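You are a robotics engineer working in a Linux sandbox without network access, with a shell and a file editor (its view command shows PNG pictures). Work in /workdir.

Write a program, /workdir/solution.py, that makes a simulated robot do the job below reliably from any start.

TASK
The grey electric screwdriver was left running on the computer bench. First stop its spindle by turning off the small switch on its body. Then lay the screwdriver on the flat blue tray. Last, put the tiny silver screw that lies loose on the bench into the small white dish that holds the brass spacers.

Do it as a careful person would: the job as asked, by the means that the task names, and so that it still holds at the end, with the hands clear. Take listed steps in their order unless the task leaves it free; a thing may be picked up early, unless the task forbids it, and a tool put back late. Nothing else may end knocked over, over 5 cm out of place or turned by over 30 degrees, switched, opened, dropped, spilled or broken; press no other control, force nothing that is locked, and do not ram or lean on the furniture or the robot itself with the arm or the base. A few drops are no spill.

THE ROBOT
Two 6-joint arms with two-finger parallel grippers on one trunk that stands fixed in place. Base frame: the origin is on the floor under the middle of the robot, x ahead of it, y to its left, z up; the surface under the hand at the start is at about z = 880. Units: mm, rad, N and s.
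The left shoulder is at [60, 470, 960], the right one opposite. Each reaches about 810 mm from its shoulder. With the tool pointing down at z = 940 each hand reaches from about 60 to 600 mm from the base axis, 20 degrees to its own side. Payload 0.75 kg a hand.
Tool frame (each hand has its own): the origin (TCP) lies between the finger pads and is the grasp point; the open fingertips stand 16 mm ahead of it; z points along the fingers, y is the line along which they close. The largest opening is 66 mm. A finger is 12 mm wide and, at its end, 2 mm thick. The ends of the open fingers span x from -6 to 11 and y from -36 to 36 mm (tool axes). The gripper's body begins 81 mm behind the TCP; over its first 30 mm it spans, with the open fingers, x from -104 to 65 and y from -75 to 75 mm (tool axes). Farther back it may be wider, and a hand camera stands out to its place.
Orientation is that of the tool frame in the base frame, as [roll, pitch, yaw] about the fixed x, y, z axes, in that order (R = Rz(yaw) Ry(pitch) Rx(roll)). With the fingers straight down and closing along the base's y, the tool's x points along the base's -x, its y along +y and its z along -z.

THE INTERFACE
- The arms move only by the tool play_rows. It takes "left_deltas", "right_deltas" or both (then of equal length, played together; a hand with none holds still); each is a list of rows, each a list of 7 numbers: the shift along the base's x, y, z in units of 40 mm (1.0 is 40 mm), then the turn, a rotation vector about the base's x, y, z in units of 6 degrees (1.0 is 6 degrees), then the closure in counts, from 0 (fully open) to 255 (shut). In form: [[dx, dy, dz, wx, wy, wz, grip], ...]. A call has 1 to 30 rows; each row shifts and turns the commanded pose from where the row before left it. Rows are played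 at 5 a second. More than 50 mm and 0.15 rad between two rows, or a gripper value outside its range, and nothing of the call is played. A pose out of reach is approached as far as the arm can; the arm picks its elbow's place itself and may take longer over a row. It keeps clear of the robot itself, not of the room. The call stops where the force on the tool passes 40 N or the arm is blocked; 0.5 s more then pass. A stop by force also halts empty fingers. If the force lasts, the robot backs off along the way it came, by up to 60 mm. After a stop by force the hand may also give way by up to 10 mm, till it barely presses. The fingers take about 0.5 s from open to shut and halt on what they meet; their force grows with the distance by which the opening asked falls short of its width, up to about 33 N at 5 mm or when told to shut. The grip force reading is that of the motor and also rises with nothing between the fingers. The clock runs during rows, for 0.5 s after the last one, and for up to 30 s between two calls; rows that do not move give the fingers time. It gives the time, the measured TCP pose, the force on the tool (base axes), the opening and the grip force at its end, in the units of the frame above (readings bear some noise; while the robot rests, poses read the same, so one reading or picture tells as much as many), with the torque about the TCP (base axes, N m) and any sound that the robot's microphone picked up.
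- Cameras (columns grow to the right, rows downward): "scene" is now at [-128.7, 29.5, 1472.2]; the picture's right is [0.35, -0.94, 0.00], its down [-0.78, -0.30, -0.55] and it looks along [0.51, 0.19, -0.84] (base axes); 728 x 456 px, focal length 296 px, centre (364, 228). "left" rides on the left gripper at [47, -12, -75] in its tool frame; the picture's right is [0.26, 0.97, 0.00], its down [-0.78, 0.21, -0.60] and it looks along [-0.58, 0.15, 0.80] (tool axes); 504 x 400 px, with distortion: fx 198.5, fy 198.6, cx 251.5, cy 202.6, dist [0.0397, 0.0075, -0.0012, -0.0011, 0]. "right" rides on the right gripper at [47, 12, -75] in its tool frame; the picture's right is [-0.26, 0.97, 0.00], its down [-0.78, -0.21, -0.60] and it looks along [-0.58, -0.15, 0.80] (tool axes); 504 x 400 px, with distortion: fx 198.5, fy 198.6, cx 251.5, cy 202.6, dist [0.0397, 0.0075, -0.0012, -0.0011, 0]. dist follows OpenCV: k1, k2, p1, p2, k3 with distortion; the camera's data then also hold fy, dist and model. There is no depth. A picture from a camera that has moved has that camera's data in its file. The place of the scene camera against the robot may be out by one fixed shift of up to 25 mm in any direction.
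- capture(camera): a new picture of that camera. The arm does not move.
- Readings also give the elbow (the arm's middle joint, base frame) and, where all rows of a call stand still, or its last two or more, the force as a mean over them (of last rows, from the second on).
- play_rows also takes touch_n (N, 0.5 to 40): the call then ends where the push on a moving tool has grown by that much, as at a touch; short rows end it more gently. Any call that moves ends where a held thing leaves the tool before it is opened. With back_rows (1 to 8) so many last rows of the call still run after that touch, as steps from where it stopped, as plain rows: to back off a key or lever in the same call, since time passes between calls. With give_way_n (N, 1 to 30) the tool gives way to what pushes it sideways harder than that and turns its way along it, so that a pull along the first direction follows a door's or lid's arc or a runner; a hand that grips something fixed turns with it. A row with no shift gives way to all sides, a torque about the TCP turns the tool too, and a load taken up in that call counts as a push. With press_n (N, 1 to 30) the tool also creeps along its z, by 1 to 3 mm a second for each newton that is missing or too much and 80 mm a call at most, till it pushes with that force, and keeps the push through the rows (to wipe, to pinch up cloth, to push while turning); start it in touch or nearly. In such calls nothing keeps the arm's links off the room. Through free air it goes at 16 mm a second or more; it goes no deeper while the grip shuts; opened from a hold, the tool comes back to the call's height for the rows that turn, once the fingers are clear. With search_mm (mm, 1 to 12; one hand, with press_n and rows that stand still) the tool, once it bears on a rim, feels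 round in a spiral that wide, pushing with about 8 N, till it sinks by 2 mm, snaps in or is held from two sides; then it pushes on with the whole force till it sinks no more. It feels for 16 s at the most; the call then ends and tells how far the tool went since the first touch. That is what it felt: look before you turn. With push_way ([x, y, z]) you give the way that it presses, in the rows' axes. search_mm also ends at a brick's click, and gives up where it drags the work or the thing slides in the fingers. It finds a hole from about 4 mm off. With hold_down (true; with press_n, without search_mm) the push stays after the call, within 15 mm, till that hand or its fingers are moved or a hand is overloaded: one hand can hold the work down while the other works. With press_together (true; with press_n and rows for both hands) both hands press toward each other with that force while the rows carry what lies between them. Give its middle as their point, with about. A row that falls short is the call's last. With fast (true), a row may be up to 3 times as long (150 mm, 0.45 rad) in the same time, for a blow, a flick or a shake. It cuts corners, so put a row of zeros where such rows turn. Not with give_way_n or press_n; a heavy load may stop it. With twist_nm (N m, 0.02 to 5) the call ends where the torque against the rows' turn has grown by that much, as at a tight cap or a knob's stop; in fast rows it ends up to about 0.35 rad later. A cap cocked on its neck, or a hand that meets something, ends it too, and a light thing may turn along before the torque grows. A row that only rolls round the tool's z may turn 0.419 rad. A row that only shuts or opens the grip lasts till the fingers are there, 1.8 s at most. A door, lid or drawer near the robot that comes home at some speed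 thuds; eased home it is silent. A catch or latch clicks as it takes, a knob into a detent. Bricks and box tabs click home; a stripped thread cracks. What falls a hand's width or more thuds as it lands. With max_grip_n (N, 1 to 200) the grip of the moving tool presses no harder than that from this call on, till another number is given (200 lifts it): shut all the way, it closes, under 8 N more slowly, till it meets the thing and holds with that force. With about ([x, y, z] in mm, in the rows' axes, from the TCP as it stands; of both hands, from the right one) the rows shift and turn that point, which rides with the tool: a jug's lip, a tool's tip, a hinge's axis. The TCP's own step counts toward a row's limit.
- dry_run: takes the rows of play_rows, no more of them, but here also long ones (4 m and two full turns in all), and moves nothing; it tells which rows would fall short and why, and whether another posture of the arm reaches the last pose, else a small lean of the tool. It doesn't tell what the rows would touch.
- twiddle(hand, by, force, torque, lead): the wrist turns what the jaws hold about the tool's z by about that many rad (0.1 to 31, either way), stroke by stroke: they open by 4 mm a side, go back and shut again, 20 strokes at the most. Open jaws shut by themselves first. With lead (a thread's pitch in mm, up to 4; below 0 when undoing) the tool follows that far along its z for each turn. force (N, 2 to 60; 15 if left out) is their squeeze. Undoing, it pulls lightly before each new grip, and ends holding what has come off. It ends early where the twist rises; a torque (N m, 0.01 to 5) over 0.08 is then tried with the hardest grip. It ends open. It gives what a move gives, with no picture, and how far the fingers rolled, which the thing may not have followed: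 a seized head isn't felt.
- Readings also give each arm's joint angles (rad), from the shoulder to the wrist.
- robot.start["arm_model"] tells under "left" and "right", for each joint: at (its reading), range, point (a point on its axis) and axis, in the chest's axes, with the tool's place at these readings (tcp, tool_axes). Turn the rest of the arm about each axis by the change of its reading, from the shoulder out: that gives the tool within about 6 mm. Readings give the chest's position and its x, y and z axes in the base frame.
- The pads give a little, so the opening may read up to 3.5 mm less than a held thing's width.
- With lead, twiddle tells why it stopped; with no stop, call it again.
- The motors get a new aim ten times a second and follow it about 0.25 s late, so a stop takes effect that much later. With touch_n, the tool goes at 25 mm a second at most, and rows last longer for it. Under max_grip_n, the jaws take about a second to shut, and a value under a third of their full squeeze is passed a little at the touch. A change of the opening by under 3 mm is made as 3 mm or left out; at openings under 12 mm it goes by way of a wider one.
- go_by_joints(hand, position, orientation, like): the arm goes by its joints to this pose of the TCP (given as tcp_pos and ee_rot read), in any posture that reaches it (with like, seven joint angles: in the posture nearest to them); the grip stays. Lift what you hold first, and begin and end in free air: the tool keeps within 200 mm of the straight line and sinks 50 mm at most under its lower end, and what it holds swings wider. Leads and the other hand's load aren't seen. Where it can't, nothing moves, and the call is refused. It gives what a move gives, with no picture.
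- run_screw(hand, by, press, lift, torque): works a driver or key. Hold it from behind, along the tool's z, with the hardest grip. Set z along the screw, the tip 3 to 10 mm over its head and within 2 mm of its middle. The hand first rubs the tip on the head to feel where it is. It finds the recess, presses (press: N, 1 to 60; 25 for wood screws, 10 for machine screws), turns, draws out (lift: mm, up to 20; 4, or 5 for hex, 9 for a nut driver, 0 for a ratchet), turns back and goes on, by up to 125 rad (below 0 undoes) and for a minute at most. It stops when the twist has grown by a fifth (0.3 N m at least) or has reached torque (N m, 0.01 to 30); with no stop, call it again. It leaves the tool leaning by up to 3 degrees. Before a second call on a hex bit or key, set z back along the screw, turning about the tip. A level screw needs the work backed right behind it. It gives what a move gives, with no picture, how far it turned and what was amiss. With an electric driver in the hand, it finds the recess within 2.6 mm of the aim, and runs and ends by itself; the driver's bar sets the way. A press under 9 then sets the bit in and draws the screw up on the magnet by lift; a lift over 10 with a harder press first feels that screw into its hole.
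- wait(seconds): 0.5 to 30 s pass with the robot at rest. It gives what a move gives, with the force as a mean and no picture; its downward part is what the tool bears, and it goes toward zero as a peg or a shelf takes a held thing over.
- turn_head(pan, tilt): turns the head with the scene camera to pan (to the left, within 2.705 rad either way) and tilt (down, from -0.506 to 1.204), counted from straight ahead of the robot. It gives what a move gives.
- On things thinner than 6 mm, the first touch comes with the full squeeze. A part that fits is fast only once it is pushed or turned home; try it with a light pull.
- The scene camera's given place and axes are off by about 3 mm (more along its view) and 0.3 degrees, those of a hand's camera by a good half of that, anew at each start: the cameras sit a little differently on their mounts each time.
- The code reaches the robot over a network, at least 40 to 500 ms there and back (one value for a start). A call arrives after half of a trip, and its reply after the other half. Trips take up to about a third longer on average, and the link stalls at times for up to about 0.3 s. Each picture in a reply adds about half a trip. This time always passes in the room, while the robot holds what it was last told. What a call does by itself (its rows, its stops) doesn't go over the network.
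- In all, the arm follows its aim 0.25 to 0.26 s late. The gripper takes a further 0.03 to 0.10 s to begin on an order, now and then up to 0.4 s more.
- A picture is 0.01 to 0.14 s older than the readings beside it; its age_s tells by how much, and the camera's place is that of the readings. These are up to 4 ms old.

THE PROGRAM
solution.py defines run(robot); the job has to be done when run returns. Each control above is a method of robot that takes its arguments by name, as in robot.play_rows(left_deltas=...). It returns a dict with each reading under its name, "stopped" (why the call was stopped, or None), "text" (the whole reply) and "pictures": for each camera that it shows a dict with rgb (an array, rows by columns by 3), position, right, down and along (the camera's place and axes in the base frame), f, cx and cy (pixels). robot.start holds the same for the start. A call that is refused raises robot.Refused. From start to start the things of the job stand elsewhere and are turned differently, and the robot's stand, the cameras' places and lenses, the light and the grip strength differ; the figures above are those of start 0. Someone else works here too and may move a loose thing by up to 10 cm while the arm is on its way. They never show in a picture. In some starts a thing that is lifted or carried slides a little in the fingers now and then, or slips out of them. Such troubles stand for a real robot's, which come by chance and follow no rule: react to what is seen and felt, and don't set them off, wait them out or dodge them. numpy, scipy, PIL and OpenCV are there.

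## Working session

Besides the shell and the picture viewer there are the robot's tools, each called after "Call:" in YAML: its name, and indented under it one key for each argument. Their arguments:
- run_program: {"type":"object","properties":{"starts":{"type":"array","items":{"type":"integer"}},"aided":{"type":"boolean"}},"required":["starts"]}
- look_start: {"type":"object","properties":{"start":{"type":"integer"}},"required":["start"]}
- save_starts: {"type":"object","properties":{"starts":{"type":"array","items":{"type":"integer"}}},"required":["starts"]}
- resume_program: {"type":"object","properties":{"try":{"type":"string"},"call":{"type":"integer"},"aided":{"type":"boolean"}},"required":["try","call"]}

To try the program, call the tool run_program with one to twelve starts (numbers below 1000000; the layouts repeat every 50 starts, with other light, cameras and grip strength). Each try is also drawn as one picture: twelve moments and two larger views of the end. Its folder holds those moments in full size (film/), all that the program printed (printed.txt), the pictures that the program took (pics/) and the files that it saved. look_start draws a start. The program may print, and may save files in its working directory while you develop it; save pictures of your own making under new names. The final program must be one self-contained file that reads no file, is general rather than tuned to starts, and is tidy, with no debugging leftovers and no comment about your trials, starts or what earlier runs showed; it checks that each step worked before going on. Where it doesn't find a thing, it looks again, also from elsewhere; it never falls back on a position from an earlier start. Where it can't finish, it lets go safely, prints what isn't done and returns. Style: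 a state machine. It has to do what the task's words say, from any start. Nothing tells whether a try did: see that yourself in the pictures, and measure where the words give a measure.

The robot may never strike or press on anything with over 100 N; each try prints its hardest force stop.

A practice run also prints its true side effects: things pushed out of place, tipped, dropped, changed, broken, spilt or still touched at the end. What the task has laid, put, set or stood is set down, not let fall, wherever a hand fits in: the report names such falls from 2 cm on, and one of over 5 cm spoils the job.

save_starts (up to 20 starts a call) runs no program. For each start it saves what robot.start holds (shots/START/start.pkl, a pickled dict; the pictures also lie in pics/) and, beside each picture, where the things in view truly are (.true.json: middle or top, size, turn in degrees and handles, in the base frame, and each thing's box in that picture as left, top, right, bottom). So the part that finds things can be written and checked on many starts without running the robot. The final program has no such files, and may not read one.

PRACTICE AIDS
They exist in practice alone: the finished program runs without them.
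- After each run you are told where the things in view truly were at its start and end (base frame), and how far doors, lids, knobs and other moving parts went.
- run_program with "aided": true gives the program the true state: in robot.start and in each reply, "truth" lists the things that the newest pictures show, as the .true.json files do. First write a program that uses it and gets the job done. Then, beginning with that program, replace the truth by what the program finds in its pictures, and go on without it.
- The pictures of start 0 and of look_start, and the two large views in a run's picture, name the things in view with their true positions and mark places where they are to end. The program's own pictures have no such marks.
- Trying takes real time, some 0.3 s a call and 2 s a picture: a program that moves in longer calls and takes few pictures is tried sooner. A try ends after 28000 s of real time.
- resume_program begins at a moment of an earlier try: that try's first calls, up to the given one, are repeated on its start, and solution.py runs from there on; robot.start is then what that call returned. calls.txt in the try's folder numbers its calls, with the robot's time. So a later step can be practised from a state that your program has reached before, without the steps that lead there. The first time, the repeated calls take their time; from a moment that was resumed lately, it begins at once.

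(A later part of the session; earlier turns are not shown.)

View /workdir/v/a.png

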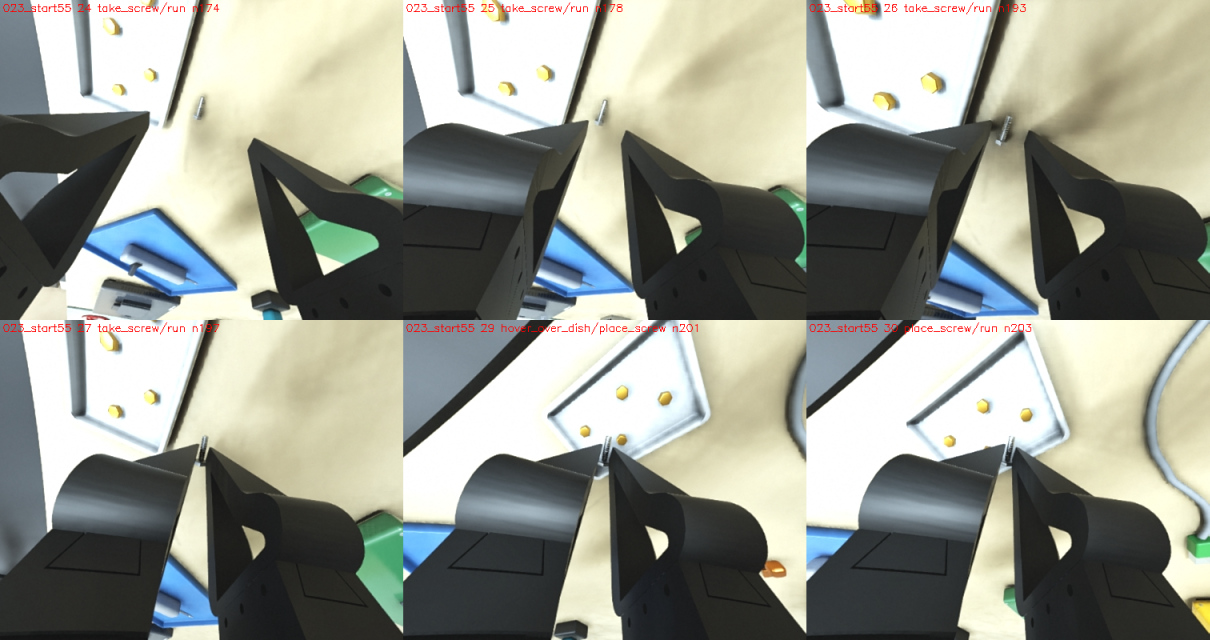

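```bash
cd /workdir && wc -l src/*.py && cat src/d_job.py
```

```text
  401 src/a_vision.py
  159 src/b_arm.py
  178 src/c_plan.py
  426 src/d_job.py
   49 src/z_debug.py
 1213 total


# ---------------------------------------------------------------- the job

HEAD_POSES = ((0.15, 0.87), (0.5, 0.95), (-0.3, 0.9), (0.15, 0.65))
MOST_STEPS, MOST_TROUBLES = 150, 20
MOST_TROUBLES = 6  # DBG


def need(found, complaint):
    if not found:
        raise Trouble(complaint)
    return found


class Job:
    """A state machine: each state does one step, checks it, and returns the next state."""

    def __init__(self, robot):
        self.rig = Rig(robot)
        self.arms = [Arm(self.rig, side) for side in ("left", "right")]
        self.scene_shift = np.zeros(3)      # puts the scene camera right, as the hands have found it
        self.floor = BENCH                  # the bench top, as the hands have found it
        self.driver = self.tray = self.dish = self.screw = self.free = None
        self.holder = None                  # the arm that holds something
        self.grip = None                    # that hand's pose on the screwdriver
        self.can_switch = False             # whether that grip leaves the toggle free
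        self.side = 0.0                     # how far the screwdriver has rolled over
        self.pointing = np.zeros(3)         # which way its bit pointed when a hand last saw it
        self.failed_picks, self.flips, self.push_height = [], 0, 0.0
        self.troubles, self.searches, self.false_screws = 0, 0, []
        self.set_down = self.laid = self.screw_taken = self.screw_in = False

    def run(self):
        state = self.survey
        for _ in range(MOST_STEPS):
            print("STATE", state.__name__, self.rig.readings["clock"])  # DBG
            try:
                state = state()
            except Trouble as trouble:
                print("Trouble:", trouble)
                state, self.troubles = self.recover, self.troubles + 1
            if state is None:
                print("Done: the screwdriver is off and on the tray, the screw is in the dish.")
                return
            if self.troubles > MOST_TROUBLES:
                break
        self.give_up()

    @property
    def switched_off(self):
        return self.rig.switched_off

    def other(self, arm):
        return self.arms[arm is self.arms[0]]

    def still_holding(self):
        return self.holder and (20 < self.holder.opening < 33 if self.grip else 1.2 < self.holder.opening < 9)

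    def note_empty_hands(self):
        if self.grip:
            self.pointing = self.held.rot[:, 0]
        self.holder = self.grip = None

    def locate(self, view, thing, last=None):
        """A thing's pose on the bench by the scene camera, or None. The last pose helps where it is partly hidden."""
        rough = search(view, thing)
        agreement, fine = max((match(view, thing, guess, (10, 10, 8, 1e-3, 1e-3, 0.1), 10 * (guess is last))
                               for guess in (last, rough) if guess), key=lambda entry: entry[0], default=(0, None))
        if agreement < 0.6:
            return last or rough
        ray = fine.pos - view.camera.pos
        return fine.shifted(ray * (BENCH + thing.height / 2 - fine.pos[2]) / ray[2])

    def glance(self, thing, last):
        return self.locate(self.rig.look("scene", self.scene_shift), thing, last)

    # ---- taking stock

    def survey(self):
        """With the hands out of the way, find the things, turning the head as needed, and see what is left to do."""
        for arm in self.arms:
            arm.park()
        for pan, tilt in HEAD_POSES:
            self.rig.call("turn_head", pan=pan, tilt=tilt)
            view = self.rig.look("scene", self.scene_shift)
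            self.tray, self.dish = self.locate(view, TRAY), self.locate(view, DISH)
            if self.tray and self.dish:
                view.hide(DISH, self.dish)
                self.driver = self.locate(view, self.model)
                if self.driver:
                    break
        else:
            raise Trouble("the screwdriver, the tray or the dish is not in sight")
        if self.driver.rot[:, 0] @ self.pointing < -0.5:
            self.driver = self.driver @ END_FOR_END
        corners = (self.tray.inverse() @ self.driver)(FOOTPRINT)
        self.laid = self.switched_off and self.set_down and (abs(corners[:, :2]) < [147, 92]).all()
        self.laid = self.laid or MODE == "screw"  # DBG
        if not self.laid:
            self.free = FreeSpace(view, self.driver, self.tray, self.dish)
            return self.take_driver
        if self.screw_in:
            return None
        return self.check_dish if self.screw_taken else self.seek_screw

    def recover(self):
        """After a trouble, go on with what is still held, or else open the hands and take stock."""
        if self.still_holding():
            self.other(self.holder).park()
            self.holder.lift(max(self.floor + CLEARANCE - self.holder.pose(TIP)[2], 0))
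            return self.go_on_with_driver if self.grip else self.place_screw
        self.note_empty_hands()
        for arm in self.arms:
            arm.set_jaws(min(arm.opening + 16, 66))
        return self.survey

    def give_up(self):
        """Set down what is held, clear the hands away and tell what is left undone."""
        try:
            if self.still_holding():
                arm = self.holder
                self.other(arm).park()
                arm.touch_down(arm.pose.shifted((self.floor + 14 - arm.pose(TIP)[2]) * UP))
                arm.let_go(arm.opening + 16)
            for arm in self.arms:
                arm.park()
        except Trouble as trouble:
            print("Trouble:", trouble)
        steps = {"switching the screwdriver off": self.switched_off, "laying it on the tray": self.laid,
                 "putting the screw into the dish": self.screw_in}
        print("Not done:", ", ".join(step for step, done in steps.items() if not done))

    # ---- the screwdriver

    @property
    def model(self):
        return driver_model(self.side, self.switched_off)

    @property
    def held(self):
        return self.holder.pose @ self.grip.inverse()

    def take_driver(self):
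        """Close in on the screwdriver by the hand's own camera, grip its body and lift it."""
        if self.switched_off:
            plan = plan_pick(self.arms, CARRY_GRIPS, self.driver, self.failed_picks,
                             then=lambda arm, grip: plan_lay(arm, grip, self.tray))
        else:
            plan = plan_pick(self.arms, SWITCH_GRIPS, self.driver, self.failed_picks)
        _, arm, grip, roll = need(plan or plan_pick(self.arms, CARRY_GRIPS, self.driver, self.failed_picks),
                                  "the screwdriver is out of reach")
        self.failed_picks.append((arm, grip))
        print("   pick", arm.side, plan and round(plan[0], 1), yaw_and_lean(grip.rot), roll)  # DBG
        grasp = rolled(roll) @ grip.shifted(20 * abs(roll) * UP)        # keeps the lower fingertip off the bench
        arm.set_jaws(66)
        hover = backed(self.driver @ grasp, 110)
        arm.move(hover.shifted([-50, 0, 30]))
        arm.move(hover)
        self.side, driver = need(identify_driver(arm.look(), self.driver, self.switched_off),
                                 "the screwdriver is not where it was")
        self.pointing = driver.rot[:, 0]
        print("   identify", self.side, " ".join(TD)); TD.clear()  # DBG
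        if flat_distance(driver.pos, self.driver.pos) > 50 or abs(wrap(driver.yaw - self.driver.yaw)) > 0.6:
            self.driver = Pose.level(driver.pos, driver.yaw)
            return self.take_driver
        unmoved = fit(self.rig.look("scene", self.scene_shift), self.model, self.driver, (1, 1, 1, 0.01, 0.01, 0.01))
        print("   unmoved", bool(unmoved), fit.info)  # DBG
        for distance, within in ((60, 4), (32, 2)):
            arm.move(backed(driver @ grasp, distance), within)
            before = driver
            driver = fit(arm.look(), self.model, before, (8, 8, 8, 0.04, 0.04, 0.05), 20, GRIP_POINT, least=0.45)
            print("   fit", driver and driver.pos - before.pos, driver and round(np.degrees(driver.tilt)), fit.info)  # DBG
            need(driver and flat_distance(driver.pos, before.pos) < 12, "the screwdriver has moved")
            arm.set_jaws(40)
        if unmoved:
            self.scene_shift[:2] += (driver.pos - self.driver.pos)[:2]
        self.floor = driver(GRIP_POINT)[2] - GRIP_POINT[2] - 13
        for distance in (14, 0):
            arm.move(backed(driver @ grasp, distance), within=1.5, stride=10)
        arm.ease_off(11)
        grip_taken = rolled(-roll) @ driver.inverse() @ arm.pose
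        self.set_down = False
        arm.set_jaws(0)
        print("   grip", arm.opening, grip_taken.pos, self.scene_shift, round(self.floor))  # DBG
        need(21 < arm.opening < 30, "the fingers missed the screwdriver")
        self.holder, self.grip, self.can_switch = arm, grip_taken, grip in SWITCH_GRIPS
        self.failed_picks, self.flips, self.push_height = [], 0, 0.0
        arm.lift(CLEARANCE, within=3)
        return self.go_on_with_driver

    def look_at_held(self):
        """Look through the holding hand's camera: note how the screwdriver sits and how its toggle leans."""
        need(self.still_holding(), "the screwdriver slipped out")
        view = self.holder.look()
        seen = (fit(view, self.model, self.held, (4, 1, 3, 0.004, 0.08, 0.01), 0, GRIP_POINT)
                or fit(view, self.model, self.held, (10, 2, 8, 0.05, 0.2, 0.05), 20, GRIP_POINT, least=0.5))
        print("   held", seen and (self.held.inverse() @ seen)(GRIP_POINT) - GRIP_POINT, seen and np.degrees(turn_vector(self.held.rot.T @ seen.rot)), fit.info, "lean %.2f" % toggle_lean(view, (seen or self.held) @ rolled(self.side)))  # DBG
        if seen:
            self.grip = seen.inverse() @ self.holder.pose
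            lean = 0 if self.side else toggle_lean(view, seen)
            self.rig.switched_off = bool(lean < (0.3 if self.switched_off else -0.35))
        return view

    def carry(self, driver, clearance=CLEARANCE):
        """Bring the screwdriver, level and low over the bench, to above this pose; it is drawn back before it turns."""
        arm, held = self.holder, self.held
        height = self.floor + 13 + clearance
        goal = Pose([*driver.pos[:2], height], driver.rot) @ self.grip
        if np.linalg.norm(goal.pos - arm.pose.pos) > 20:
            arm.take_up_slack()
            level = Pose.level([*held.pos[:2], max(height, self.held.pos[2])], held.yaw) @ self.grip
            if held.tilt > 0.06:
                arm.move(level, stride=12)
            if level.pos[0] > goal.pos[0] + 40:
                arm.move(arm.pose.shifted([goal.pos[0] - level.pos[0], 0, 0]), stride=18)
                arm.take_up_slack()
        arm.move(goal, within=4, stride=18)

    def go_on_with_driver(self):
        """With the screwdriver in hand, choose the next step by the state of its switch."""
        self.look_at_held()
        if MODE[:3] == "tip" and self.switched_off == (MODE[3] == "1") and not hasattr(self, "tipped"):  # DBG
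            self.tipped = True; a = self.holder; h = self.held  # DBG
            a.move(Pose.level([430, 215, h.pos[2] + 20], h.yaw) @ rolled(1.0 if MODE[4] == "+" else -1.0) @ self.grip, within=4); a.set_jaws(66); a.lift(60)  # DBG
            raise Trouble("tipped on purpose")  # DBG
        if self.switched_off:
            return self.lay_driver
        return self.show_switch if self.can_switch and self.flips < 5 else self.pass_driver

    def show_switch(self):
        """Hold the switch towards the other hand and bring that hand near."""
        pusher = self.other(self.holder)
        _, place = need(plan_showing(self.holder, pusher, self.grip, self.side, self.free), "the hands cannot meet")
        print("   show", round(_, 1), place.pos, round(np.degrees(place.yaw)))  # DBG
        self.carry(place, place.pos[2] - BENCH - 13)
        self.look_at_held()
        pusher.set_jaws(44)
        pusher.move((self.held @ rolled(self.side) @ WATCH).shifted(self.held.rot @ [-30, 0, 0] + 60 * UP), stride=35)
        return self.flip_switch

    def flip_switch(self):
        """Set the other hand's fingers astride the toggle and sweep them sideways until it clicks."""
        holder, pusher, driver = self.holder, self.other(self.holder), self.held @ rolled(self.side)
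        self.flips += 1
        for stance, within, reach in ((WATCH, 5, 44), (WATCH, 2.5, 12), (PUSH.shifted([-6, 0, 10]), 2, 8)):
            pusher.move(driver @ stance, within, stride=20)
            before = driver  # DBG
            driver = fit(pusher.look(), driver_model(), driver, (10, 10, 10, 0.05, 0.05, 0.05), reach, TOGGLE_ON.pos,
                         least=0.5)
            print("   air", fit.info, driver and (before.inverse()(driver(TOGGLE_ON.pos)) - TOGGLE_ON.pos, np.degrees(turn_vector(before.rot.T @ driver.rot))))  # DBG
            need(driver, "the switch is not in sight")
        in_holder, push = holder.pose.inverse() @ driver, PUSH.shifted(self.push_height * UP)
        pusher.move(driver @ push, within=1.5, stride=12)
        for _ in range(12 + 4 * self.flips):
            driver = holder.pose @ in_holder
            off = push.pos - driver.inverse()(pusher.pose.pos)
            swept = off[1] > 24
            TD.append("%.0f,%.0f/%.0f" % (off[1], -off[2], (driver.rot.T @ self.rig.readings[pusher.side + "_force"])[1]))  # DBG
            if swept or self.switched_off:
                break
            pusher.play([driver.rot @ [0.7 * off[0], -4, 0.7 * off[2]]])
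        print("   sweep", " ".join(TD), holder.opening); TD.clear()  # DBG
        self.push_height += -2.5 if swept else 2.0
        pusher.move(driver @ push.shifted(10 * UP), within=3, stride=8)
        pusher.move(driver @ WATCH, stride=12)
        self.look_at_held()
        if not self.switched_off and self.flips < 5:
            return self.flip_switch
        pusher.move(pusher.pose.shifted(driver.rot @ [-30, 0, 0] + 60 * UP))
        pusher.park()
        return self.go_on_with_driver

    def set_driver_down(self, driver):
        arm = self.holder
        self.carry(driver)
        arm.touch_down(driver @ self.grip)
        need(self.still_holding(), "the screwdriver slipped out")
        self.note_empty_hands()
        self.set_down = self.switched_off
        arm.let_go(38)
        return self.survey

    def lay_driver(self):
        """Lay the screwdriver on the tray, or pass it on where another grip reaches the tray better."""
        self.tray = self.glance(TRAY, self.tray)
        plan = plan_lay(self.holder, self.grip, self.tray)
        passing = plan and plan[0] > 4 and self.plan_handover()
        if not plan or passing and passing[0] + 2 < plan[0]:
            return self.pass_driver
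        print("   lay", round(plan[0], 1), plan[1].pos, round(np.degrees(plan[1].yaw)), round(np.degrees(plan[1].tilt)))  # DBG
        self.carry(plan[1])
        tray = fit(self.look_at_held(), TRAY, self.tray, (15, 15, 6, 0.05, 0.05, 0.05), 50)
        print("   tray", tray and tray.pos - self.tray.pos, fit.info)  # DBG
        tray = tray or fit(self.rig.look("scene", self.scene_shift), TRAY, self.tray, (3, 3, 3, 1e-3, 1e-3, 0.02))
        need(tray, "the tray is not under the hand")
        need(self.switched_off, "the switch is on again")
        return self.set_driver_down(tray @ self.tray.inverse() @ plan[1])

    def plan_handover(self):
        if self.switched_off:
            takers = [(plan[0], arm, grip) for arm in self.arms for grip in CARRY_GRIPS
                      for plan in [plan_lay(arm, grip, self.tray)] if plan]
        else:
            takers = [(0, arm, grip) for arm in self.arms for grip in SWITCH_GRIPS]
        return plan_pass(self.holder, self.grip, takers, self.free)

    def pass_driver(self):
        """Put the screwdriver down on bare bench where the next step can take it."""
        _, place = need(self.plan_handover(), "there is no room to change hands")
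        print("   pass", round(_, 1), place.pos, round(np.degrees(place.yaw)))  # DBG
        return self.set_driver_down(place.shifted((self.floor - BENCH) * UP))

    # ---- the screw

    def seek_screw(self):
        """Fly a hand's camera over the bench, from where the screw was last seen, until it shows."""
        start = self.screw.pos if self.screw else LOOKOUTS[0]
        stagger = self.searches % 2 * np.array([30, -60, 0])
        for spot in sorted(LOOKOUTS, key=lambda spot: np.linalg.norm((spot - start) * [1, 2, 0])):
            _, pose, arm = cheapest([plan and (*plan, arm) for arm in self.arms
                                     for plan in [plan_reach(arm, spot + stagger, arm.square_yaw)]])
            self.other(arm).park()
            arm.set_jaws(66)
            arm.move(pose, stride=40)
            for score, screw in find_screws(arm.look(), around(spot, 220), self.floor, step=0.8):
                print("   lookout", spot[:2], round(float(score), 2), screw.pos[:2])  # DBG
                if score > 0.35 and all(flat_distance(screw.pos, false) > 15 for false in self.false_screws):
                    self.screw = screw
                    return self.take_screw
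        self.searches, self.false_screws = self.searches + 1, []
        raise Trouble("the screw is not in sight")

    def see_screw(self, view, reach, least=0.35):
        """The screw where it is seen near its last place, or None."""
        for score, screw in find_screws(view, around(self.screw.pos, reach + 25), self.floor):
            print("   see", round(float(score), 2), (screw.pos - self.screw.pos)[:2], round(np.degrees(wrap(screw.yaw - self.screw.yaw))))  # DBG
            if score > least and flat_distance(screw.pos, self.screw.pos) < reach:
                return screw
        return None

    def pinch(self, arm, shift=(HEAD_GRIP, 0, 0)):
        return self.screw @ need(plan_pinch(arm, self.screw), "the screw is out of reach")[1].shifted(shift)

    def take_screw(self):
        """Close in on the screw, feel for the bench with the fingertips, pinch the screw and lift it."""
        plans = [(plan_pinch(arm, self.screw), plan_reach(arm, self.dish.pos, 0.0), arm) for arm in self.arms]
        _, arm = need(cheapest([pinch and reach and (pinch[0] + reach[0], arm) for pinch, reach, arm in plans]),
                      "the screw is out of reach")
        self.other(arm).park()
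        arm.set_jaws(66)
        confirmed = False
        for height, within in ((85, None), (48, 4)):
            arm.move(self.pinch(arm).shifted(height * UP), within, stride=25)
            view = arm.look()
            seen = self.see_screw(view, 25) or self.see_screw(view, 120, least=0.5)
            if seen:
                before, self.screw, confirmed = self.screw, seen, True
                if flat_distance(seen.pos, before.pos) > 25:
                    return self.take_screw
        if not confirmed:
            self.false_screws.append(self.screw.pos)
            raise Trouble("the screw is not where it seemed to be")
        _, shift, opening = plan_gap(view, self.screw)
        print("   gap", round(_, 1), shift, opening)  # DBG
        arm.set_jaws(opening)
        arm.move(self.pinch(arm, shift).shifted(28 * UP), within=2, stride=15)
        view = arm.look()
        seen = self.see_screw(view, 8, least=0.5)
        self.screw = Pose(seen.pos, self.screw.rot) if seen else self.screw
        print("   there", clutter(view, self.screw(grid((-8, 9, -3, 4), 0.0, 1.0))).mean())  # DBG
        need(clutter(view, self.screw(grid((-8, 9, -3, 4), 0.0, 1.0))).mean() > 0.15, "the screw has moved")
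        arm.touch_down(self.pinch(arm, shift))
        self.floor = arm.pose(TIP)[2]
        arm.look()  # DBG
        arm.set_jaws(0)
        print("   pinch", arm.opening, round(self.floor, 1))  # DBG
        need(1.2 < arm.opening < 9, "the fingers missed the screw")
        self.holder, self.screw_taken = arm, True
        arm.lift(CLEARANCE - 6, within=4)
        if self.see_screw(arm.look(), 6, least=0.5):
            arm.touch_down(self.pinch(arm, shift))
            self.holder = None
            raise Trouble("the screw is still on the bench")
        return self.place_screw

    def hover_over_dish(self, arm, height):
        """Bring the dish into the hand's view, from another angle after each trouble: its pose, and the view."""
        dish = self.dish = self.glance(DISH, self.dish)
        yaw = arm.bearing(dish.pos) + (0.0, 0.35, -0.35)[self.troubles % 3]
        beyond = 57 - max(abs(heading(yaw) @ dish.rot) * [50, 35, 0])       # keeps its near end in the picture
        spot = dish.pos + beyond * heading(yaw) + (self.floor + height - dish.pos[2]) * UP
        arm.move(need(plan_reach(arm, spot, yaw), "the dish is out of reach")[1], within=5, stride=18)
        view = arm.look()
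        seen = fit(view, DISH, dish, (15, 15, 6, 0.06, 0.06, 0.1), 50)
        print("   dish", seen and seen.pos - dish.pos, fit.info)  # DBG
        return need(seen, "the dish is not under the hand"), view

    def place_screw(self):
        """Set the screw down on a free patch of the dish's floor."""
        arm = self.holder
        dish, view = self.hover_over_dish(arm, CLEARANCE - 2)
        _, drop = need(plan_drop(arm, view, dish), "the dish is out of reach")
        print("   drop", round(_, 1), drop(TIP))  # DBG
        for _ in range(2):
            arm.move((dish @ drop).shifted(28 * UP), within=2, stride=12)
            dish = need(fit(arm.look(), DISH, dish, (4, 4, 3, 0.02, 0.02, 0.03)), "the dish has moved")
        arm.touch_down(dish @ drop)
        self.holder, self.screw = None, Pose(dish.pos)
        arm.let_go(13)
        return self.check_dish

    def check_dish(self):
        """Look into the dish for the screw."""
        nearest = min(self.arms, key=lambda arm: flat_distance(arm.pose.pos, self.dish.pos))
        arm = nearest if plan_reach(nearest, self.dish.pos + [40, 0, 70], 0.0) else self.other(nearest)
        self.other(arm).park()
        arm.set_jaws(66)
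        dish, view = self.hover_over_dish(arm, 70)
        print("   steel", steel_in_dish(view, dish))  # DBG
        self.screw_in = steel_in_dish(view, dish) > 45
        return self.survey if self.screw_in else self.seek_screw


def run(robot):
    Job(robot).run()
```

```bash
cd /workdir && cat src/a_vision.py
```

```text
"""Switch the electric screwdriver off, lay it on the blue tray, put the loose screw in the dish.

The scene camera finds the things; a hand's own camera then fits a thing's outline, which gives
its pose relative to the fingers whatever the arm's readings are off by. Lengths are in mm.
"""
import cv2
import numpy as np
from scipy.spatial.transform import Rotation

BENCH = 880.0
WORK_AREA = (120.0, 680.0, -480.0, 520.0)      # x from, x to, y from, y to
WRIST = 200.0                                   # from the TCP back to the wrist
UP = np.array([0.0, 0.0, 1.0])
EVERY_WAY = np.radians(np.arange(0, 360, 5))


# ---------------------------------------------------------------- geometry

def turn(vector):
    return Rotation.from_rotvec(vector).as_matrix()


def turn_vector(matrix):
    return Rotation.from_matrix(matrix).as_rotvec()


def wrap(angle):
    return (angle + np.pi) % (2 * np.pi) - np.pi


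def heading(angle):
    return np.array([np.cos(angle), np.sin(angle), 0.0])


def flat_distance(a, b):
    return np.linalg.norm(np.asarray(a)[..., :2] - np.asarray(b)[..., :2], axis=-1)


def ramp(value, zero, one):
    return np.clip((value - zero) / (one - zero), 0, 1).astype(np.float32)


class Pose:
    """A rigid pose; called with points of its own frame, it gives them in the outer frame."""

    def __init__(self, pos, rot=np.eye(3)):
        self.pos, self.rot = np.array(pos, float), rot

    @classmethod
    def level(cls, pos, yaw):
        return cls(pos, turn(yaw * UP))

    def __call__(self, points):
        return np.asarray(points, float) @ self.rot.T + self.pos

    def __matmul__(self, inner):
        return Pose(self(inner.pos), self.rot @ inner.rot)

    def inverse(self):
        return Pose(-self.pos @ self.rot, self.rot.T)

    def shifted(self, shift):
        return Pose(self.pos + shift, self.rot)

    @property
    def yaw(self):
        return np.arctan2(self.rot[1, 0], self.rot[0, 0])

    @property
    def tilt(self):
        return np.arccos(np.clip(self.rot[2, 2], -1, 1))


def rolled(angle):
    return Pose([0, 0, 0], turn([angle, 0, 0]))


def rounded_box(low, high, radius):
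    """Points whose convex hull is a box with rounded edges."""
    middle, half = np.add(low, high) / 2, np.subtract(high, low) / 2 - radius
    steps = np.linspace(0, np.pi / 2, 5)
    octant = np.array([np.cos(b) * heading(a) + np.sin(b) * UP for a in steps for b in steps])
    signs = [np.array([i, j, k]) for i in (-1, 1) for j in (-1, 1) for k in (-1, 1)]
    return np.vstack([middle + sign * (half + radius * octant) for sign in signs])


# ---------------------------------------------------------------- the things

class Thing:
    """patches: (colour, weight, x from, x to, y from, y to), its look from above.
    solids: (colour, points), the convex parts that make its outline; later ones hide earlier ones."""

    def __init__(self, height, patches, solids):
        self.height, self.patches, self.solids = height, patches, solids


def surround(colour, weight, x0, x1, half, gap):
    """Patches all round a rectangle."""
    far = gap + 10
    return [(colour, weight / 3, x0, x1, half + gap, half + far),
            (colour, weight / 3, x0, x1, -half - far, -half - gap),
            (colour, weight / 6, x1 + gap, x1 + far, -half, half),
            (colour, weight / 6, x0 - far, x0 - gap, -half, half)]


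# The screwdriver's x points to its bit. Its toggle leans to +y when on and to -y when off.
BODY = rounded_box([-92.5, -12.8, -12.8], [50, 12.8, 12.8], 6.3)
PLATE = rounded_box([-69, -11, 12.5], [-55, 11, 14], 0.2)
TOGGLE = rounded_box([-4.3, -3.5, 0], [4.3, 3.5, 16], 1.7)
TOGGLE_ON, TOGGLE_OFF = (Pose([-62, 0, 12.7], turn([lean, 0, 0])) for lean in (-0.49, 0.49))
END_FOR_END = Pose.level([-42.5, 0, 0], np.pi)
SIDES = (0.0, np.pi / 2, -np.pi / 2)            # it lies upright, or has rolled onto either side


def driver_model(side=0.0, off=False):
    """The screwdriver in a level frame, rolled about its axis by side."""
    toggle = ("dark", (rolled(side) @ (TOGGLE_OFF if off else TOGGLE_ON))(TOGGLE))
    patches = [("grey", 0.8, -45, 48, -9, 9), ("grey", 0.2, -90, -78, -9, 9), ("dark", 0.6, -68, -56, -8, 8),
               ("dark", -0.6, -45, 48, -8, 8), *surround("grey", -1, -92, 50, 13, 12)]
    return Thing(26, patches, [toggle, ("grey", BODY)] if side else [("grey", BODY), ("dark", PLATE), toggle])


TRAY = Thing(14, [("blue", 1, -145, 145, -90, 90), *surround("blue", -1, -150, 150, 95, 4)],
             [("blue", rounded_box([-150, -95, -7], [150, 95, 7], 2))])
DISH = Thing(14, [("white", 1, -48, 48, -33, 33), *surround("white", -1, -50, 50, 35, 6)],
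             [("white", rounded_box([-50, -35, -21], [50, 35, 21], 7) / [1, 1, 3])])
DISH_FLOOR = -3.0                               # in the dish's own frame
SCREW_AXIS = 2.5                                # above what it lies on
FINGER = np.array([[x, 33 + y, 16] for x in (-1.5, 8.1) for y in (0.2, 2.4)]
                  + [[x, 33 + y, -8] for x in (-6.3, 13.7) for y in (0.6, 9.4)])
OPEN_FINGERS = Thing(0, [], [("dark", FINGER), ("dark", FINGER * [1, -1, 1])])
TIP = np.array([3.3, 0.0, 16.0])                # the middle between the fingertips, in the tool's frame


# ---------------------------------------------------------------- seeing

class View:
    """A picture with its camera. Colours are judged against the bench top, whatever the light."""

    def __init__(self, picture, shift=0.0):
        axes = np.array([picture["right"], picture["down"], picture["along"]], float).T
        self.camera = Pose(np.add(picture["position"], shift), Rotation.from_matrix(axes).as_matrix())
        self.focal = np.array([picture["f"], picture.get("fy", picture["f"])])
        self.centre = np.array([picture["cx"], picture["cy"]])
        self.distortion = picture.get("dist", np.zeros(5))
        self.rgb = np.asarray(picture["rgb"], np.float32)
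        red, green, blue = cv2.split(np.log(cv2.GaussianBlur(self.rgb, (0, 0), 0.7) + 6))
        light, cold, lush = (red + green + blue) / 3, blue - red, green - (red + blue) / 2
        bright = light > np.percentile(light, 90) - 0.6
        bench = bright & (abs(cold + 0.25) < 0.25) & (abs(lush - 0.04) < 0.08)
        bench = bench if bench.sum() > 500 else bright
        bench &= abs(cold - np.percentile(cold[bench], 40)) < 0.09
        self.light, self.cold, self.lush = light, cold, lush = [
            channel - np.median(channel[bench]) for channel in (light, cold, lush)]
        neutral = ramp(cold, 0.8, 0.55) * ramp(lush, 0.12, 0.04)
        self.colour = {
            "grey": neutral * ramp(cold, 0.0, 0.24) * ramp(light, -1.5, -1.1),
            "white": neutral * ramp(cold, 0.0, 0.24) * ramp(light, -0.9, -0.3),
            "blue": ramp(cold, 0.25, 0.8) * ramp(light, -1.6, -1.2),
            "dark": ramp(light, 0.1, -1.3),
            "black": ramp(light, -1.1, -1.5),
            "brass": ramp(cold, -0.3, -0.6) * ramp(light, -1.2, -0.9),
            "bench": ramp(abs(cold + 0.03), 0.2, 0.13) * ramp(abs(lush), 0.09, 0.06) * ramp(light, -0.9, -0.7)}
        window = int(np.clip(13 * self.focal[0] / (self.camera.pos[2] - BENCH), 6, 30)) * 2 + 1
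        for colour in ("white", "blue"):        # fill in the shade on the inner walls of the dish and the tray
            self.colour[colour] = cv2.morphologyEx(self.colour[colour], cv2.MORPH_CLOSE,
                                                   np.ones((window // 6 * 2 + 1,) * 2))
        lighter, colder = (channel - self.background(channel, window) for channel in (light, cold))
        _, labels, stats, _ = cv2.connectedComponentsWithStats((light < -1.0).astype(np.uint8))
        robot = (labels > 0) & (stats[labels, cv2.CC_STAT_AREA] > 1500)
        speck = ramp(np.hypot(lighter / 0.14, colder / 0.06), 0.7, 2.0)
        self.colour["robot"] = cv2.dilate(robot.astype(np.float32), np.ones((7, 7)))
        self.colour["speck"] = speck = speck * (1 - self.colour["robot"])
        self.colour["steel"] = speck * ramp(colder, -0.08, 0.02) * ramp(cold, 0.7, 0.5) * ramp(abs(lush), 0.2, 0.12)

    @staticmethod
    def background(channel, window):
        return cv2.medianBlur(np.clip(channel * 100 + 150.5, 0, 255).astype(np.uint8), window) / np.float32(100) - 1.5

    def project(self, points):
        local = self.camera.inverse()(points)
        depth = np.maximum(local[..., 2], 1e-3)
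        x, y = np.clip(local[..., 0] / depth, -3, 3), np.clip(local[..., 1] / depth, -3, 3)
        k1, k2, p1, p2 = self.distortion[:4]
        r2 = x * x + y * y
        gain = 1 + k1 * r2 + k2 * r2 * r2
        bent = [x * gain + 2 * p1 * x * y + p2 * (r2 + 2 * x * x),
                y * gain + 2 * p2 * x * y + p1 * (r2 + 2 * y * y)]
        return np.stack(bent, -1) * self.focal + self.centre

    @staticmethod
    def sample(image, pixels, outside=0.0):
        pixels = np.asarray(pixels, np.float32)
        rows = pixels.reshape(-1, pixels.shape[-2], 2)
        values = cv2.remap(image, rows[..., 0], rows[..., 1], cv2.INTER_LINEAR, borderValue=outside)
        return values.reshape(pixels.shape[:-1] + image.shape[2:])

    def hide(self, thing, pose):
        """Keep a thing that is known from being taken for the screwdriver."""
        pixels = silhouette(self, thing.solids[0][1], pose)[1]
        cv2.fillConvexPoly(self.colour["grey"], pixels.round().astype(np.int32), 0.0)

    def at(self, colour, points, outside=0.0):
        """How much of a colour is seen at these points of the room."""
        return self.sample(self.colour[colour], self.project(points), outside)


def grid(area, z, step):
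    x, y = np.meshgrid(np.arange(area[0], area[1], step), np.arange(area[2], area[3], step), indexing="ij")
    return np.stack([x, y, np.full_like(x, z)], -1)


def around(point, reach):
    return point[0] - reach, point[0] + reach, point[1] - reach, point[1] + reach


def search(view, thing, area=WORK_AREA, yaws=EVERY_WAY):
    """The pose on the bench that best matches the thing's look from above, or None."""
    step = np.abs([patch[2:] for patch in thing.patches]).max() / 40
    points = grid(area, BENCH + 0.7 * thing.height, step)
    maps = {colour: view.at(colour, points) for colour in {patch[0] for patch in thing.patches}}
    offsets = grid((-50, 51, -50, 51), 0.0, 1.0) * step
    best_score, best = 0.5, None
    for yaw in yaws:
        x, y, _ = np.moveaxis(offsets @ turn(yaw * UP), -1, 0)
        kernels = dict.fromkeys(maps, 0)
        for colour, weight, x0, x1, y0, y1 in thing.patches:
            patch = (x >= x0) & (x <= x1) & (y >= y0) & (y <= y1)
            kernels[colour] = kernels[colour] + weight * patch / patch.sum()
        score = sum(cv2.filter2D(maps[colour], -1, kernels[colour], borderType=cv2.BORDER_CONSTANT)
                    for colour in maps)
        if score.max() > best_score:
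            best_score = score.max()
            best = Pose.level(points.reshape(-1, 3)[score.argmax()] - 0.2 * thing.height * UP, yaw)
    return best


def clutter(view, points):
    """Where these points show anything but bare bench top."""
    return (view.at("speck", points) > 0.5) | (view.at("bench", points) < 0.3)


def find_screws(view, area, floor=BENCH, step=0.6):
    """Screw-sized steel specks on the bench, likeliest first, as (score, pose with x towards the head)."""
    points = grid(area, floor + SCREW_AXIS, step)
    marked, steel, bench = clutter(view, points).astype(np.uint8), view.at("steel", points), view.at("bench", points)
    half = round(17 / step)
    lengthy = np.zeros_like(marked)
    for yaw in EVERY_WAY[:36:2]:
        end = np.round(half * heading(yaw)[:2]).astype(int)
        line = cv2.line(np.zeros((2 * half + 1,) * 2, np.uint8), half - end, half + end, 1)
        lengthy |= cv2.morphologyEx(marked, cv2.MORPH_OPEN, line | line[::-1, ::-1])
    specks = marked & ~cv2.dilate(lengthy, np.ones((3, 3))) & (steel > 0.3)
    count, labels = cv2.connectedComponents(cv2.morphologyEx(specks, cv2.MORPH_CLOSE, np.ones((3, 3))))
    found = []
    for label in np.flatnonzero(np.bincount(labels.ravel()) * step ** 2 > 22)[1:]:
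        blob = points[labels == label]
        centroid = blob.mean(0)
        axis = np.linalg.svd(blob - centroid, full_matrices=False)[2][0]
        pose = Pose.level(centroid, np.arctan2(axis[1], axis[0]))
        local = pose.inverse()(blob)
        (length, width, _), middle = np.ptp(local, axis=0) + step, (local[:, 0].max() + local[:, 0].min()) / 2
        ring = abs(flat_distance(points, centroid) - 17) < 4
        score = (steel[labels == label].mean() * ramp(bench[ring].mean(), 0.3, 0.85)
                 * np.exp(-((length - 20) / 9) ** 2 - ((width - 8) / 7) ** 2))
        if score > 0.15:
            found.append((score, pose @ Pose.level([middle, 0, 0], np.pi * (middle > 0))))
    return sorted(found, key=lambda entry: -entry[0])


def steel_in_dish(view, dish):
    """The area of fine detail on the dish's floor that is neither brass nor robot."""
    step = 0.5
    local = grid((-50, 50, -35, 35), DISH_FLOOR + SCREW_AXIS, step)
    light, kernel = view.sample(view.light, view.project(dish(local))), np.ones((11, 11))
    detail = cv2.morphologyEx(light, cv2.MORPH_CLOSE, kernel) - cv2.morphologyEx(light, cv2.MORPH_OPEN, kernel)
    other = np.maximum(view.at("brass", dish(local)), view.at("robot", dish(local), 1.0))
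    floor = (abs(local[..., :2]) < [41, 26]).all(-1) & (cv2.dilate(other, np.ones((15, 15))) < 0.3)
    _, labels = cv2.connectedComponents((floor & (detail > 0.11)).astype(np.uint8))
    return np.bincount(labels.ravel())[1:].max(initial=0) * step ** 2


def silhouette(view, solid, pose):
    """Points on a convex solid's outline (in its own frame), their pixels and outward normals."""
    local = (view.camera.inverse() @ pose)(solid)
    towards = (local / np.linalg.norm(local, axis=1)[:, None]).mean(0)
    local = local @ turn(np.cross(UP, towards / np.linalg.norm(towards)))
    depth = np.maximum(local[:, 2], 5)
    pixels = local[:, :2] / depth[:, None] * view.focal
    hull = cv2.convexHull(pixels.astype(np.float32), returnPoints=False)[:, 0]
    hull = np.r_[hull, hull[0]]
    way = np.r_[0, np.cumsum(np.linalg.norm(np.diff(pixels[hull], axis=0), axis=1))]
    stops = np.linspace(0, way[-1], int(np.clip(way[-1] / 3, 16, 400)), endpoint=False)
    weighted = np.stack([np.interp(stops, way, column / depth[hull]) for column in solid[hull].T], 1)
    points = weighted / np.interp(stops, way, 1 / depth[hull])[:, None]
    pixels = view.project(pose(points))
    along = np.roll(pixels, -1, 0) - np.roll(pixels, 1, 0)
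    return points, pixels, along[:, ::-1] * [1, -1] / (np.linalg.norm(along, axis=1)[:, None] + 1e-9)


def outline(view, thing, pose):
    """Per solid: its colour and the part of its silhouette that the thing's other solids leave free."""
    parts = [silhouette(view, solid, pose) for _, solid in thing.solids]
    for index, (points, pixels, normals) in enumerate(parts):
        free = np.ones(len(points), bool)
        for other in set(range(1, len(parts))) - {index}:
            cover = parts[other][1].astype(np.float32)
            free &= np.array([cv2.pointPolygonTest(cover, tuple(pixel), True) < -1.5 for pixel in pixels])
        if free.any():
            yield thing.solids[index][0], points[free], pixels[free], normals[free]


def find_edges(view, colour, pixels, normals, reach):
    """Per outline point: the pixel where the colour ends, whether that is clear, whether it is in view."""
    offsets = np.arange(-reach - 2, reach + 2.1, 0.5)
    rays = pixels[:, None] + offsets[:, None] * normals[:, None]
    profile = view.sample(view.colour[colour], rays, np.nan)
    windows = np.lib.stride_tricks.sliding_window_view(profile, 9, axis=1)
    fall, offsets = np.nan_to_num(windows @ [1, 1, 1, 1, 0, -1, -1, -1, -1] / 4), offsets[4:-4]
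    peak = np.clip(np.argmax(fall * (1 - 0.35 * (offsets / reach) ** 2), 1), 1, len(offsets) - 2)
    before, top, after = (fall[np.arange(len(peak)), peak + k] for k in (-1, 0, 1))
    offset = offsets[peak] + 0.25 * np.clip((before - after) / np.minimum(before - 2 * top + after, -1e-6), -2, 2)
    edge = pixels + normals * offset[:, None]
    in_view = view.sample(view.colour["black"], edge + 2.5 * normals, 1.0) < 0.5
    return edge, (top > 0.15) & in_view, in_view


def match(view, thing, guess, spread, reach=0, about=(0, 0, 0)):
    """Fit the thing's outline to the picture: (the share of it that agrees, its pose).

    spread: how far the guess may be off along and round its own axes (round the point about);
    reach: how many pixels to search first.
    """
    def moved(change):
        rot = turn(change[3:])
        return guess @ Pose(about + change[:3] - rot @ about, rot)

    stiffness = 1 / np.array(spread, float) ** 2
    change = np.zeros(6)
    if reach:
        slope = (view.project(guess(about + np.eye(3))) - view.project(guess(about))).T
        slides = grid(around((0, 0), reach), 0, 2.0)[..., :2].reshape(-1, 2)
        shifts = spread[:3] * (slides @ np.linalg.pinv(slope * spread[:3]).T)
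        score, seen = np.zeros((2, len(shifts)))
        for colour, points, _, normals in outline(view, thing, guess):
            soft = cv2.GaussianBlur(view.colour[colour], (0, 0), 1.5)
            pixels = view.project(guess(points + shifts[:, None]))
            inner, outer = (view.sample(soft, pixels + side * normals, np.nan) for side in (-3, 3))
            score, seen = score + np.nansum(inner - outer, 1), seen + np.isfinite(inner - outer).sum(1)
        change[:3] = shifts[np.argmax(score / (seen + seen.max() / 2 + 1) - 0.01 * shifts ** 2 @ stiffness[:3])]
    for width in (10, 8, 6, 4, 3, 3):
        parts = [(points, normals, *find_edges(view, colour, pixels, normals, width))
                 for colour, points, pixels, normals in outline(view, thing, moved(change))]
        points, normals, edges, clear, in_view = (np.concatenate(column) for column in zip(*parts))
        if clear.sum() < 20:
            return 0.0, guess

        def misfit(trial):
            return ((view.project(moved(trial)(points[clear])) - edges[clear]) * normals[clear]).sum(1)

        for _ in range(3):
            error = misfit(change)
            slope = np.stack([(misfit(change + d) - error) / d.sum() for d in np.diag([0.01] * 3 + [1e-4] * 3)], 1)
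            weight = 0.25 / (1 + (4 * error / width) ** 2)
            normal = slope.T @ (weight[:, None] * slope) + np.diag(stiffness)
            change = change - np.linalg.solve(normal, slope.T @ (weight * error) + stiffness * change)
    return (abs(misfit(change)) < 1.2).sum() / in_view.sum(), moved(change)


def fit(*arguments, least=0.6):
    """The matched pose, or None where too little of the outline agrees."""
    agreement, pose = match(*arguments)
    return pose if agreement > least else None


def edge_share(view, pixels, normals):
    """The share of these outline points at which the picture has an edge."""
    profile = view.sample(view.light, pixels[:, None] + np.arange(-4.0, 4.1)[:, None] * normals[:, None])
    return ramp(abs(profile[:, 2:] - profile[:, :-2]).max(1), 0.05, 0.2).mean()


def toggle_lean(view, driver):
    """Above zero where the toggle's outline shows on its on side, below zero where on its off side."""
    on, off = (edge_share(view, *silhouette(view, toggle(TOGGLE), driver)[1:]) for toggle in (TOGGLE_ON, TOGGLE_OFF))
    return on - off


def identify_driver(view, expected, off):
    """(side, pose) of the screwdriver that lies near here, either way round, or None; its switch tells which."""
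    yaws = expected.yaw + np.radians(np.arange(-30, 31, 5))
    roughs = filter(None, (expected, search(view, driver_model(), around(expected.pos, 200), yaws)))
    options = []
    for guess in (pose for rough in roughs for pose in (rough, rough @ END_FOR_END)):
        for side in SIDES:
            model = driver_model(side, off)
            agreement, pose = match(view, model, guess, (15, 15, 10, 0.06, 0.06, 0.08), 24)
            switch = [edge_share(view, *part[2:]) for part in outline(view, model, pose) if part[0] == "dark"]
            TD.append("%.2f+%.2f" % (agreement, np.mean(switch or [0])))  # DBG
            if switch and agreement > 0.75 - 0.2 * np.mean(switch):
                options.append((agreement + np.mean(switch) + 0.1 * (side == 0), side, pose))
    return max(options, key=lambda option: option[0])[1:] if options else None
```

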